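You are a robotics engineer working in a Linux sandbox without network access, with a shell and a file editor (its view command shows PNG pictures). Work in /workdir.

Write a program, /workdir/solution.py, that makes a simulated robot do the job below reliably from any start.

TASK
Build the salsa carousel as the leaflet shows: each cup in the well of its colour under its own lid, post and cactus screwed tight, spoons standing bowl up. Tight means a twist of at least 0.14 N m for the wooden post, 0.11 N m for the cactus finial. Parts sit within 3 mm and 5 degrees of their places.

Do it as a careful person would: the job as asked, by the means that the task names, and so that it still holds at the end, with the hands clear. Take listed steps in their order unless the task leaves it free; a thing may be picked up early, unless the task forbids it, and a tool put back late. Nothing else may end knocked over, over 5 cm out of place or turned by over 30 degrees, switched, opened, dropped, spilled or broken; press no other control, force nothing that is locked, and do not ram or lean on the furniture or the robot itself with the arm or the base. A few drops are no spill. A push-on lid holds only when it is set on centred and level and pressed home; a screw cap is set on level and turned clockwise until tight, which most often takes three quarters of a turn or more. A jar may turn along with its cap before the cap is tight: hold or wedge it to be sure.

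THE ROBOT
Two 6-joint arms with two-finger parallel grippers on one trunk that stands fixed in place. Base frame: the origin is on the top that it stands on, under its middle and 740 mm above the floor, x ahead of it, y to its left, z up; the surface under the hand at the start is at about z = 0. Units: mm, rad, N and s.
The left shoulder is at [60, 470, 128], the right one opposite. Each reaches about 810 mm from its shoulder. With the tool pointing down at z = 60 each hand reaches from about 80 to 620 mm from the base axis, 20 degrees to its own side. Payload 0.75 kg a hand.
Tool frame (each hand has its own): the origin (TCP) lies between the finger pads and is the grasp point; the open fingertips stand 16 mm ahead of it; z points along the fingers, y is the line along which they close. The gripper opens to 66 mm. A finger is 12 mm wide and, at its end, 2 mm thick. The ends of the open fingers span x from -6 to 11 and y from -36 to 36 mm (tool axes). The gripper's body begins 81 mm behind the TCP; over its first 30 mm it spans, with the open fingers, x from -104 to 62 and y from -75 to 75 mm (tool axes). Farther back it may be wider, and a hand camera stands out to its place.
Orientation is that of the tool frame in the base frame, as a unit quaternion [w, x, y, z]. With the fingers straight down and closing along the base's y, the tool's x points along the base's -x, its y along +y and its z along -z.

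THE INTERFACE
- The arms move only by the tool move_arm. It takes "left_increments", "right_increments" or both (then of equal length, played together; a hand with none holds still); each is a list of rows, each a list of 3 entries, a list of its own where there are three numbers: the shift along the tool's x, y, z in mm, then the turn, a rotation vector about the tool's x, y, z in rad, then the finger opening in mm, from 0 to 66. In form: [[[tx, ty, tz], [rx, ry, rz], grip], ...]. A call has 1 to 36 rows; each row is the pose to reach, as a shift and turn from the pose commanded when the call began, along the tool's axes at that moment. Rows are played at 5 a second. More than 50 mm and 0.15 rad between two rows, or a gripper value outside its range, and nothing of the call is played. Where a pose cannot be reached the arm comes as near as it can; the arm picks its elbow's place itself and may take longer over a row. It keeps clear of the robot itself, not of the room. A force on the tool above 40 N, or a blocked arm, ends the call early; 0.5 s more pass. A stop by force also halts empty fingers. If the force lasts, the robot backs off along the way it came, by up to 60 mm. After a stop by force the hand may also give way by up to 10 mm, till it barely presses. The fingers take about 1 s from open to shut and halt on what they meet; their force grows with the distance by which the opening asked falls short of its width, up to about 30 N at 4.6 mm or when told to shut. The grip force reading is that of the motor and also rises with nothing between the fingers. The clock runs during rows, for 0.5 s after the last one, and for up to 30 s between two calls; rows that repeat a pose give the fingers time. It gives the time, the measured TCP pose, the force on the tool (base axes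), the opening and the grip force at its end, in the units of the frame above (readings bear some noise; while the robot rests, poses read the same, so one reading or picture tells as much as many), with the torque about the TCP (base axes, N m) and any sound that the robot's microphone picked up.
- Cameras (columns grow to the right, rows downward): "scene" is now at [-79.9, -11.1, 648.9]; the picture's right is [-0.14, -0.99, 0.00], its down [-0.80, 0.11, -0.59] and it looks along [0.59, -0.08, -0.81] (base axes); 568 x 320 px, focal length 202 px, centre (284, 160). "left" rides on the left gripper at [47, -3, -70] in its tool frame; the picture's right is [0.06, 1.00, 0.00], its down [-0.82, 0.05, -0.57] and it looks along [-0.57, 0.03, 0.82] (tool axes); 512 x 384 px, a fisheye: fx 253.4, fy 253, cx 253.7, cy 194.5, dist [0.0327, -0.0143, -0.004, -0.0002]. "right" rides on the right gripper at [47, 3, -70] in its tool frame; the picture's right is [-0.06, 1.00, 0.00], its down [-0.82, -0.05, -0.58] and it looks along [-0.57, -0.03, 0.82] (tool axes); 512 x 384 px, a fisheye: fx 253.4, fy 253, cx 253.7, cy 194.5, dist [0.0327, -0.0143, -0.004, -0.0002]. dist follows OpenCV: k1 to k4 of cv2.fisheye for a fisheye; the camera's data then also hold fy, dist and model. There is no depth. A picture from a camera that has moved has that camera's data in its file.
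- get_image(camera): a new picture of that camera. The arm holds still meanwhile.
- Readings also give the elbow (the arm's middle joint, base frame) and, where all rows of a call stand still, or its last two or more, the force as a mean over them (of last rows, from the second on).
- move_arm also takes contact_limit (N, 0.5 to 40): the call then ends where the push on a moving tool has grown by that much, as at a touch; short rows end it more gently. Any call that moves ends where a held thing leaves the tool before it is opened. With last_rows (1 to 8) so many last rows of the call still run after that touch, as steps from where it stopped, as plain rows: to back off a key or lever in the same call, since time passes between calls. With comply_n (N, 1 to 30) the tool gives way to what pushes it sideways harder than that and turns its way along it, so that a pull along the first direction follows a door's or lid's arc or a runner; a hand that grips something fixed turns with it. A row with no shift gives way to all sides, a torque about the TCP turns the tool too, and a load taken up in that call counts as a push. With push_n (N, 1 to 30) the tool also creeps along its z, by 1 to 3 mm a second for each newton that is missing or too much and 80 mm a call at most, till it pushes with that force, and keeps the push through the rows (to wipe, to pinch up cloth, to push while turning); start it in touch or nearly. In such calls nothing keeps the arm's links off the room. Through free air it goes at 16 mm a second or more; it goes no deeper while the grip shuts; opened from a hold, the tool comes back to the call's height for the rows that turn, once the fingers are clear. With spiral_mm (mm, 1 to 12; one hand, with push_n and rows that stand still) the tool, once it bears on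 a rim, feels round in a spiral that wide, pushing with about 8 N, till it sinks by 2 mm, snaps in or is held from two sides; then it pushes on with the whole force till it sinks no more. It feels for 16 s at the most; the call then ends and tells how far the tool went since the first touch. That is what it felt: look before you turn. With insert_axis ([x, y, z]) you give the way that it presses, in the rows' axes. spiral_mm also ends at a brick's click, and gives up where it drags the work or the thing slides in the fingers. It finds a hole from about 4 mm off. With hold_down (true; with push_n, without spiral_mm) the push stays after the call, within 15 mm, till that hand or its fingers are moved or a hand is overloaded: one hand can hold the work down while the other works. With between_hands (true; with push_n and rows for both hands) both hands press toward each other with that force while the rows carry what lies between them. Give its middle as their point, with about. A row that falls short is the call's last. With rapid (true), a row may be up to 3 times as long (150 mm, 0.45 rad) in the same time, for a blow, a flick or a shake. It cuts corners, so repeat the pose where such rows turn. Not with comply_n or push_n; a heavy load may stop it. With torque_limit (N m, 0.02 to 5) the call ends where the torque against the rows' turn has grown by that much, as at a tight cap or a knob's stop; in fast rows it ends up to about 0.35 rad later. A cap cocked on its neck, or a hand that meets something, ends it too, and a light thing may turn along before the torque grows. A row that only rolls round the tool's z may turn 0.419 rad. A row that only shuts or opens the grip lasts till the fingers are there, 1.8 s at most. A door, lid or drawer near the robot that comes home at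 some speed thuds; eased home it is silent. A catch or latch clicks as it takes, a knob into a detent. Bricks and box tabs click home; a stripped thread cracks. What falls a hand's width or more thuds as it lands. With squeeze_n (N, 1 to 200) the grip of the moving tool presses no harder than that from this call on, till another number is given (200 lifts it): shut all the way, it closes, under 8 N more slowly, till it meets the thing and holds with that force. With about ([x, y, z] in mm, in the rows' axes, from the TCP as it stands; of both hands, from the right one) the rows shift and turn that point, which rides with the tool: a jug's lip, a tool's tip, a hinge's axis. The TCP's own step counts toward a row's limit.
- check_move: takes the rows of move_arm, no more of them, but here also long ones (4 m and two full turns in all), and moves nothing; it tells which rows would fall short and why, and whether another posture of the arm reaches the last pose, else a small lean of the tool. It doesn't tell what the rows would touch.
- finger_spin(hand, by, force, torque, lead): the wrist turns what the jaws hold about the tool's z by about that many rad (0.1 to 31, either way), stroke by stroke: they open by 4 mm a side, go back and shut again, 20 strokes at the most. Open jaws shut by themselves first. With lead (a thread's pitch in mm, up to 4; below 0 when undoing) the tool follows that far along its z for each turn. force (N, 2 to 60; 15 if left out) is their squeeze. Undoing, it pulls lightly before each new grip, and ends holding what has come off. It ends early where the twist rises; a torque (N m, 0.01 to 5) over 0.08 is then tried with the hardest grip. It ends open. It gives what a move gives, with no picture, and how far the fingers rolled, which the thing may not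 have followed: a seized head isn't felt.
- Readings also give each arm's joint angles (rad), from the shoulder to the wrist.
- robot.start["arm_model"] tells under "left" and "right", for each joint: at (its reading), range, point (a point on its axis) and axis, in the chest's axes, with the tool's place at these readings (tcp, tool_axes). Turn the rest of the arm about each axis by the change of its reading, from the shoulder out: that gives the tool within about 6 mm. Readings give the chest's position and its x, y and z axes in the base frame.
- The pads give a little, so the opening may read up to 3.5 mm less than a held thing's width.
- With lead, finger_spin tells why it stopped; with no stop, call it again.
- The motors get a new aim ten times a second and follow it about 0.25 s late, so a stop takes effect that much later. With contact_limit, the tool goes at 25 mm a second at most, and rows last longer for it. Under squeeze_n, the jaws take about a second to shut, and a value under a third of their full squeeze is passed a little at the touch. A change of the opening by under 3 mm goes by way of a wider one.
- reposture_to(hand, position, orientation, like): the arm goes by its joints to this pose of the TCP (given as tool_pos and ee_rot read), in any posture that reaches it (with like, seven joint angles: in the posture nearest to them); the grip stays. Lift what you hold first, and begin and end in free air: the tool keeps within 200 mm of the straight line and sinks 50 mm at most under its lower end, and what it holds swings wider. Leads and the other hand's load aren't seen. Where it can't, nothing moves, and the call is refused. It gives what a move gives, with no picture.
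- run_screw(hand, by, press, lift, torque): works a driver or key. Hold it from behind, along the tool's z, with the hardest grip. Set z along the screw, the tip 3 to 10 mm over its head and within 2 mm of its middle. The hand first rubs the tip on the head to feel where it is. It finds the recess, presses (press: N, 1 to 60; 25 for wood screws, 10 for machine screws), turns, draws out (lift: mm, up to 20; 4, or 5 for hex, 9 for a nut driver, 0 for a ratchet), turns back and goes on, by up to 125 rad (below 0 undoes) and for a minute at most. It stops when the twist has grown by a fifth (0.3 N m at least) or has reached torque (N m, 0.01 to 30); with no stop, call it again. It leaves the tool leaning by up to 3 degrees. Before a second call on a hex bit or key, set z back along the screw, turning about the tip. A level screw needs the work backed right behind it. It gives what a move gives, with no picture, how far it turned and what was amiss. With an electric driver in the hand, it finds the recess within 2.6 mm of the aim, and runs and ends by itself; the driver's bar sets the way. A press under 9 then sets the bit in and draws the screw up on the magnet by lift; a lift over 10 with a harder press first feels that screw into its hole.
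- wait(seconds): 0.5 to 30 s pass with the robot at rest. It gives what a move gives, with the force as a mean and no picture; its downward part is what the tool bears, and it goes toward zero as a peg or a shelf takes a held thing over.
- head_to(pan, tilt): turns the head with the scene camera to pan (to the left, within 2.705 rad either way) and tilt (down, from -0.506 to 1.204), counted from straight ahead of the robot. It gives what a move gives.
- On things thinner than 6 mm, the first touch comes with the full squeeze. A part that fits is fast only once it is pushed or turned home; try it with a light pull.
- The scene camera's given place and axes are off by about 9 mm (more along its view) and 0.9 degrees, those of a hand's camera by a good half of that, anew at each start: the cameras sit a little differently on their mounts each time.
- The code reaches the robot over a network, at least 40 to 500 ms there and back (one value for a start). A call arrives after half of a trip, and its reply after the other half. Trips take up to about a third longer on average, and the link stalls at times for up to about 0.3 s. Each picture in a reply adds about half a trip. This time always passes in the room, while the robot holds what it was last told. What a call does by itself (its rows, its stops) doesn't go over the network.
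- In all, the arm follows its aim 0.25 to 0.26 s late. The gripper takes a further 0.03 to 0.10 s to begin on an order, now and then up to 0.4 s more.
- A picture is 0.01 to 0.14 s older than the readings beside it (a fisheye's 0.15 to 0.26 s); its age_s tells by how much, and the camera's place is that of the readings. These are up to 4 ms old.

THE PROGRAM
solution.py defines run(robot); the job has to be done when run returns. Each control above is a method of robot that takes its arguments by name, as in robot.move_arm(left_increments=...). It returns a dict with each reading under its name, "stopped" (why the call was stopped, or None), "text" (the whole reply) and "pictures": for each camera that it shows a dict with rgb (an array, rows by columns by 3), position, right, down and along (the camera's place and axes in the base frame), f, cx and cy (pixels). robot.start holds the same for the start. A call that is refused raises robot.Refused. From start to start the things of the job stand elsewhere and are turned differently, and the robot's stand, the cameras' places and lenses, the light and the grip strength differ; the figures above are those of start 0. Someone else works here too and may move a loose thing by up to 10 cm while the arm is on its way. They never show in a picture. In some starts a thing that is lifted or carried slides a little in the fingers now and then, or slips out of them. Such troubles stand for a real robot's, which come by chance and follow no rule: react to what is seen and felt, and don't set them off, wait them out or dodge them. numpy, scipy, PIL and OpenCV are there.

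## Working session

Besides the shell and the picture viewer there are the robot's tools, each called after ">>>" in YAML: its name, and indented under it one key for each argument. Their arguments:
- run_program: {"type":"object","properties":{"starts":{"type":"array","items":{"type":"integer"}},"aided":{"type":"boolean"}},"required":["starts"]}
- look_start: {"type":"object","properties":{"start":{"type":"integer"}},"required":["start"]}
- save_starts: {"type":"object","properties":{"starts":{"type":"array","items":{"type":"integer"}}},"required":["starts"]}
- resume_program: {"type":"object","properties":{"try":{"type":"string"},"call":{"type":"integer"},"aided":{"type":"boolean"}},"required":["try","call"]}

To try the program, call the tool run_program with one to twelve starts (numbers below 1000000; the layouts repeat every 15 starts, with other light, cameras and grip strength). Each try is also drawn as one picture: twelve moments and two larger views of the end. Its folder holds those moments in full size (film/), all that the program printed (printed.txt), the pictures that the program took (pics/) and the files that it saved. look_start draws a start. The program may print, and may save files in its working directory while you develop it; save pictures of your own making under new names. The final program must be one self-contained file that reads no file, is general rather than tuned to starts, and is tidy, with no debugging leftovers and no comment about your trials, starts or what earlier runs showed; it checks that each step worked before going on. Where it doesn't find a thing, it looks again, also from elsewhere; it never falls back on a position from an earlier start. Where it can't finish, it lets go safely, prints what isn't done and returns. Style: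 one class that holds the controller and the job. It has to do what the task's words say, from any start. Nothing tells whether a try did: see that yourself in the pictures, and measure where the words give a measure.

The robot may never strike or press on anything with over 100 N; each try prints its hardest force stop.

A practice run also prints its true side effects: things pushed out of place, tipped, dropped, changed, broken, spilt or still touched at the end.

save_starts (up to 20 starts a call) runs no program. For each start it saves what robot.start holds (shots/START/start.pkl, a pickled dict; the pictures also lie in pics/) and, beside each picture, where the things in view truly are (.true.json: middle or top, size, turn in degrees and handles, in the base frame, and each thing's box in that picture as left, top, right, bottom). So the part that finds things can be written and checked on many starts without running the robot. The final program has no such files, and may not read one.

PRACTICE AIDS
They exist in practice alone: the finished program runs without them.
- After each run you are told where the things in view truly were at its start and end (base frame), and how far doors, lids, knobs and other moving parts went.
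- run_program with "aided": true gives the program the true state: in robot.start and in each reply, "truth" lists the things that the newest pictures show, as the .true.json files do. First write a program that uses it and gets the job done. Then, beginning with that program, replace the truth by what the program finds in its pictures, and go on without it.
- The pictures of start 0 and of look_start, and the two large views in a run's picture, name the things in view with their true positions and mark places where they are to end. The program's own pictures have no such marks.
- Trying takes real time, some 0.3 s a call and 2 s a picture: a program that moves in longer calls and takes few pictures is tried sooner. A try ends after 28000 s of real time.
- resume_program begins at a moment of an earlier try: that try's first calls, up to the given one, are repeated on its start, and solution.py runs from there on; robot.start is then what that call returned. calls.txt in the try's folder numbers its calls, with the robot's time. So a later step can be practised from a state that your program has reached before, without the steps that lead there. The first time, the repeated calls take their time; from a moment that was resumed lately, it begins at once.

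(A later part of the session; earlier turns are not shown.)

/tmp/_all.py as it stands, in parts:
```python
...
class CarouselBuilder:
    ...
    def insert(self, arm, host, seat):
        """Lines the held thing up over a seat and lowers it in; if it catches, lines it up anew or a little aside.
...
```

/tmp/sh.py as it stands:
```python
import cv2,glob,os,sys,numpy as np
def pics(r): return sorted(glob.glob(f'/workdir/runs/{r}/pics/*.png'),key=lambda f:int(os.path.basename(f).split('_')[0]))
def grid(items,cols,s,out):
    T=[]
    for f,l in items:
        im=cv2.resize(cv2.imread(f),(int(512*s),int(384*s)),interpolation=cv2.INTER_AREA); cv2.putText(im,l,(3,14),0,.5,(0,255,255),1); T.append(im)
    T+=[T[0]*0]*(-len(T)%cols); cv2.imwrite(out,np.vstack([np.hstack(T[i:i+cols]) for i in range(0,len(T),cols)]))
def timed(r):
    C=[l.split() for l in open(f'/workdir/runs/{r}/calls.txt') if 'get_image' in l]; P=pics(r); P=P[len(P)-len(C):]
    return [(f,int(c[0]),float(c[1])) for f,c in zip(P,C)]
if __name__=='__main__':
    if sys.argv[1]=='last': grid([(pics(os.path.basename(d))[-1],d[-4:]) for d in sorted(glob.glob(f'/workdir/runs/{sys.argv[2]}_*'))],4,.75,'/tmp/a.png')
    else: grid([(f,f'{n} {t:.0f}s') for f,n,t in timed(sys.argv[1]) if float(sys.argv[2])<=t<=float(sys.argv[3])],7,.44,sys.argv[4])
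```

View /tmp/k2010.png

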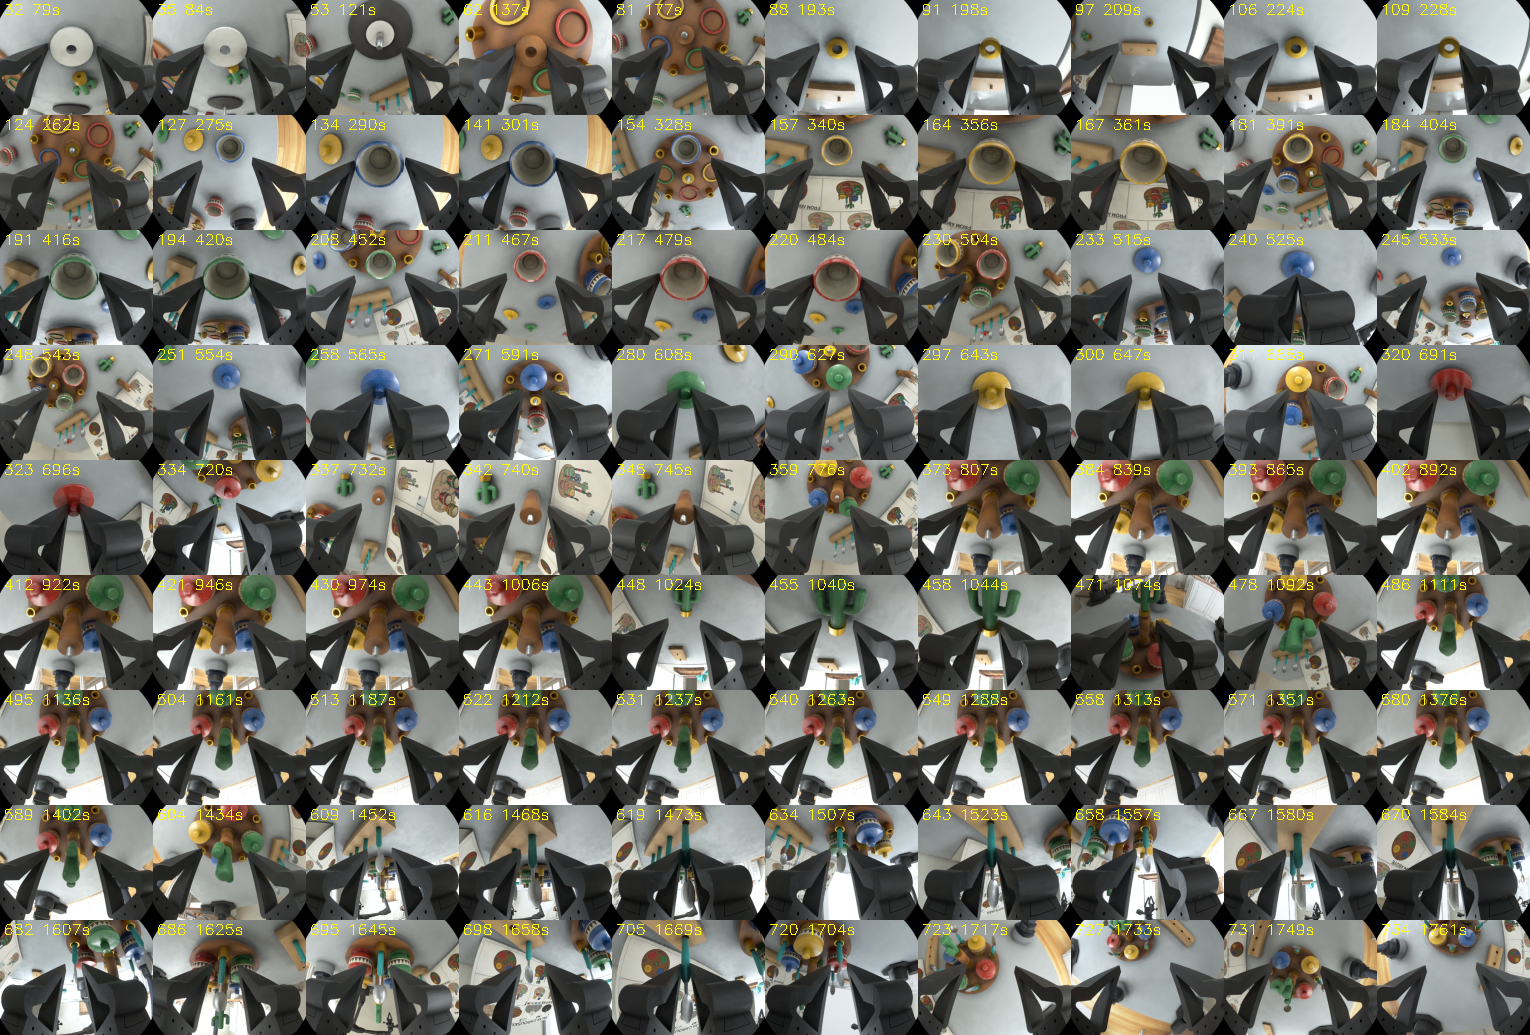

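View /tmp/k2024.png

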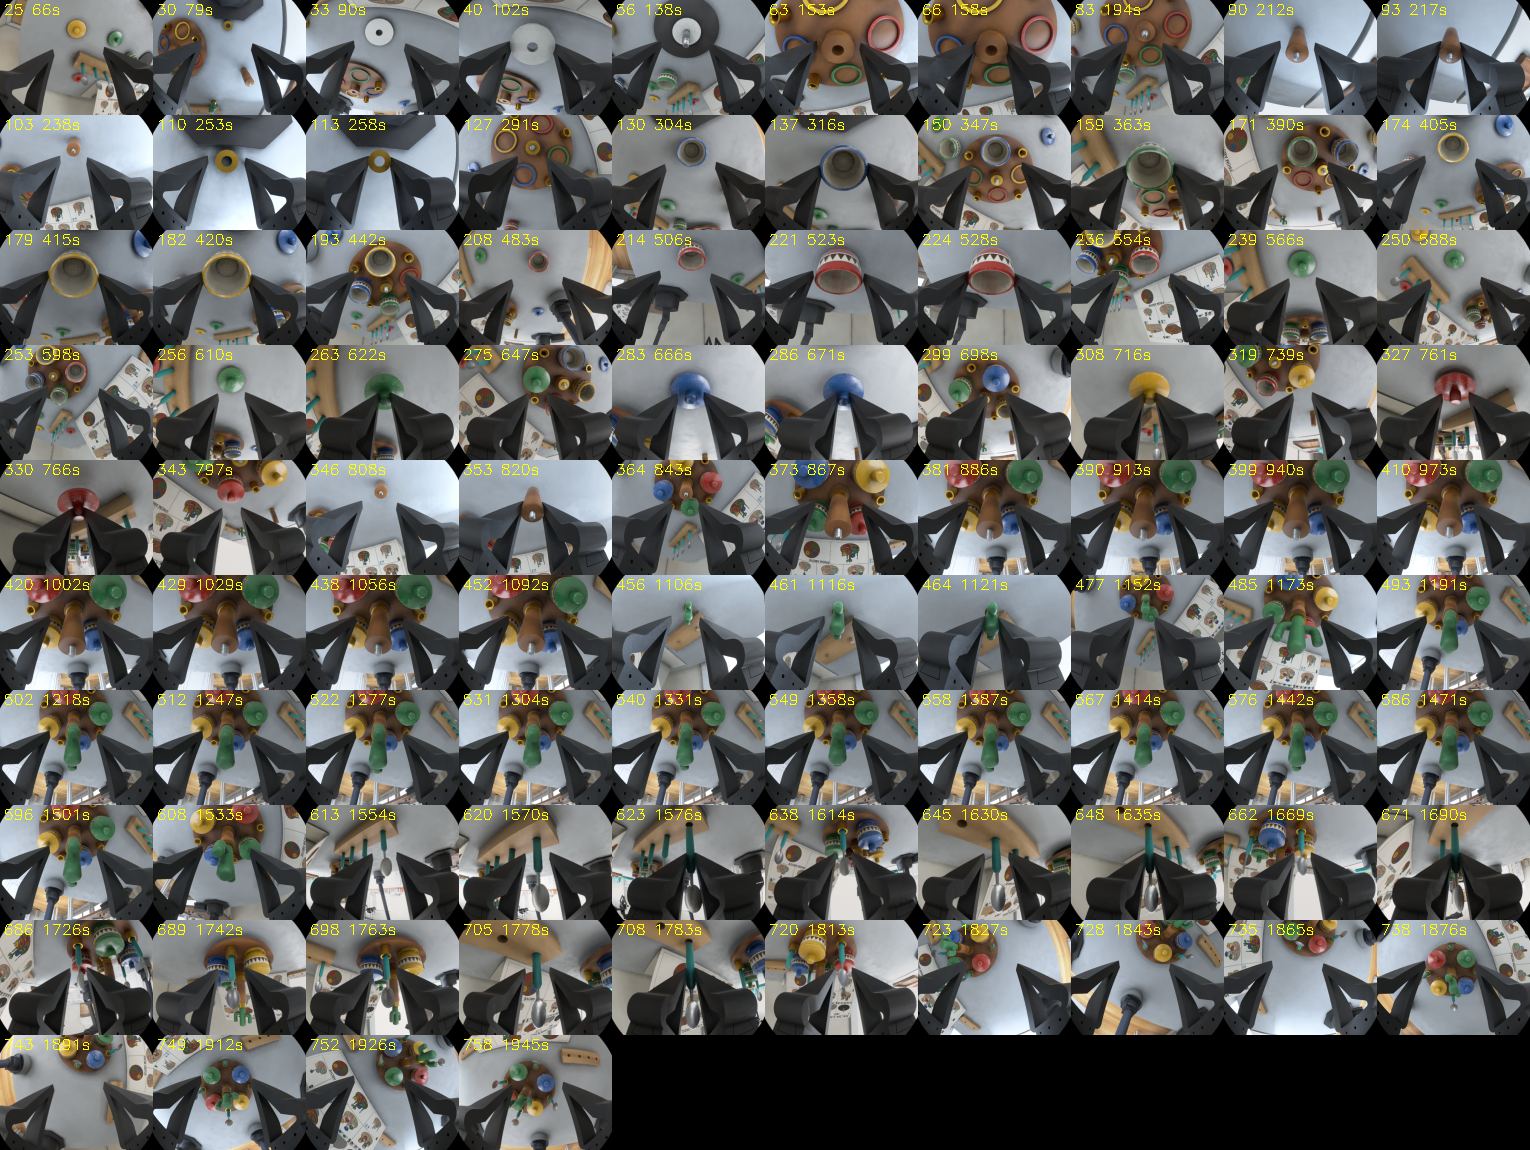

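```bash
cd /workdir; python3 - <<'E'
import sys; sys.path.insert(0,'/tmp')
from sh import *
A=[(f,f'2024 {t:.0f}s') for f,n,t in timed('027_start2024') if 445<t<510 or 560<t<592]
B=[(f,f'2019 {t:.0f}s') for f,n,t in timed('027_start2019') if 840<t<1120]
grid(A+B,9,.33,'/tmp/b.png'); print(len(A),len(B))
E
```

```text
11 29
```

View /tmp/k2013.png

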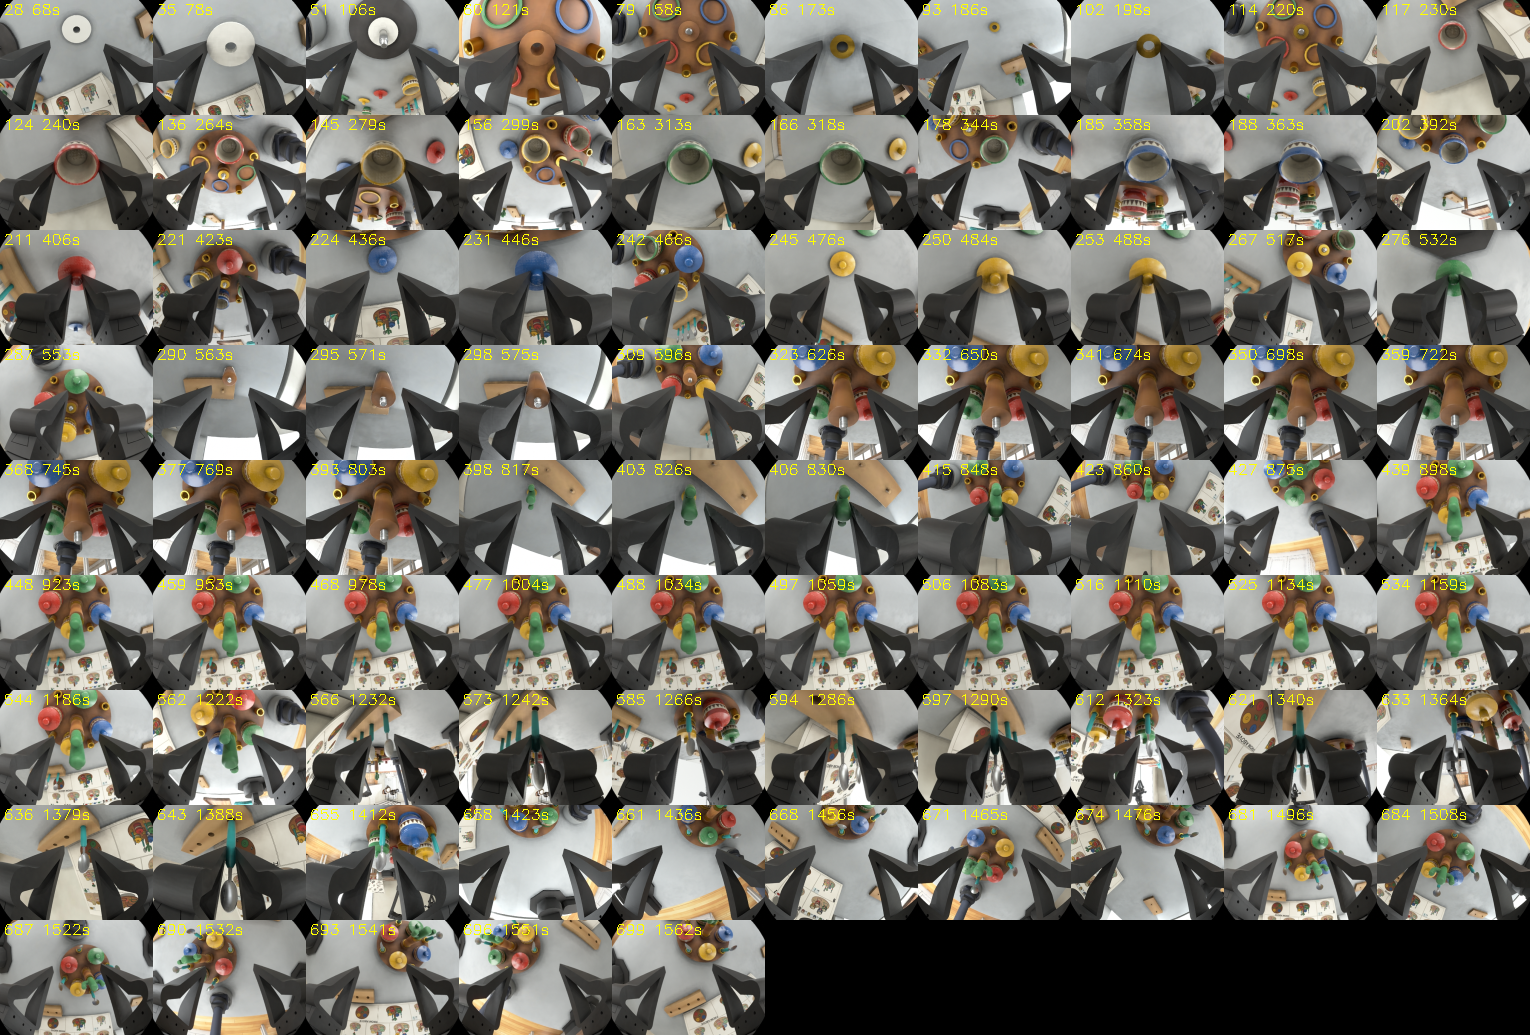

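View /tmp/k2023.png

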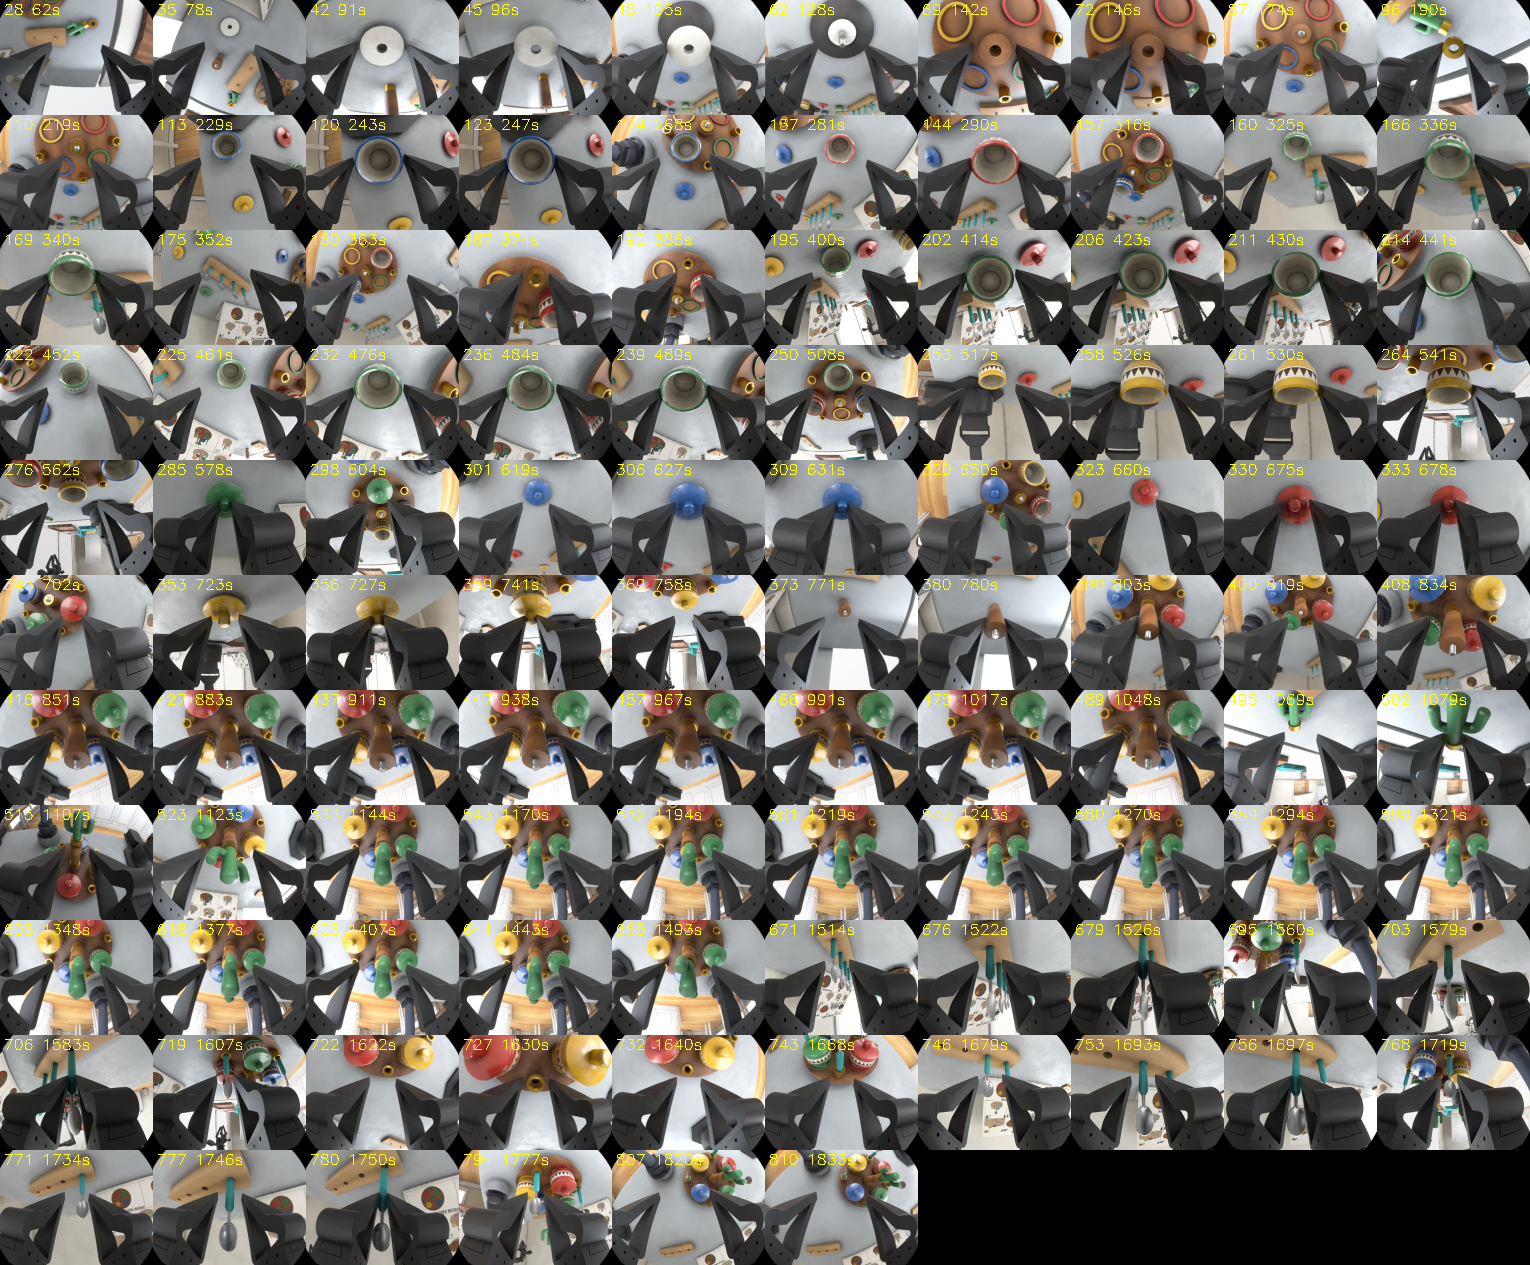

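View /tmp/b.png

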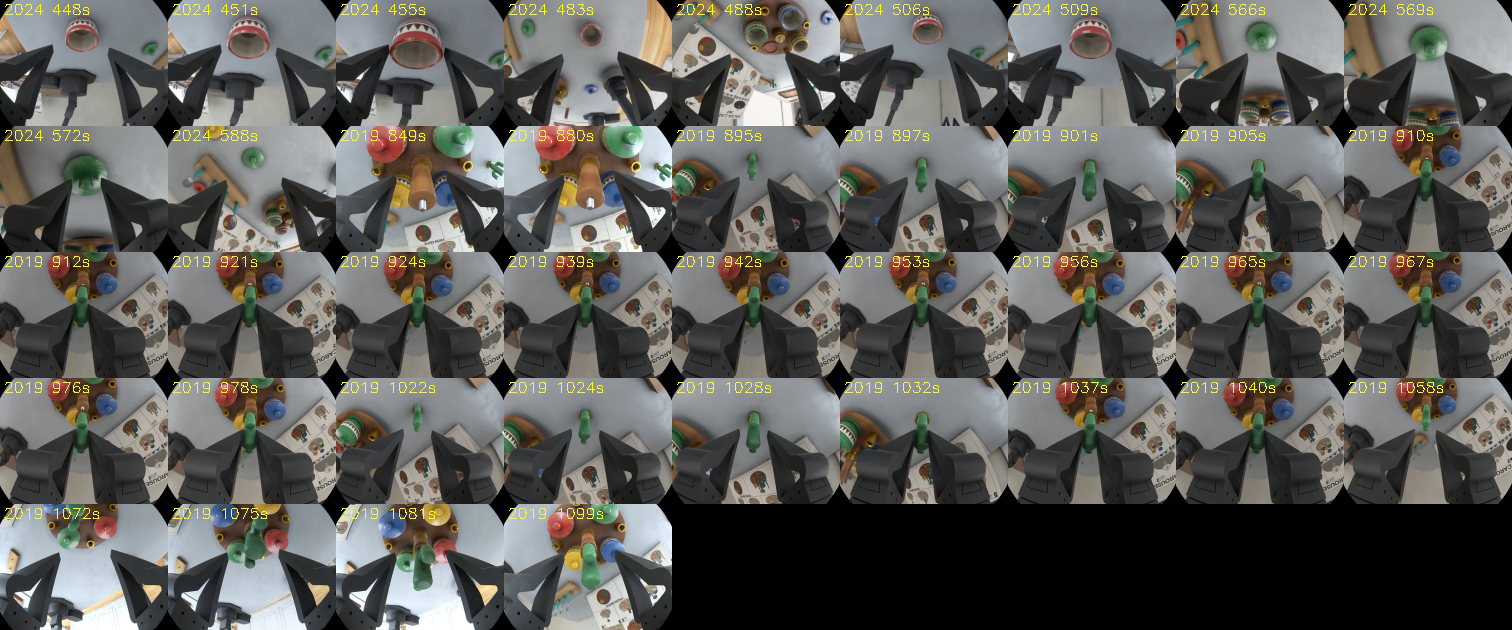

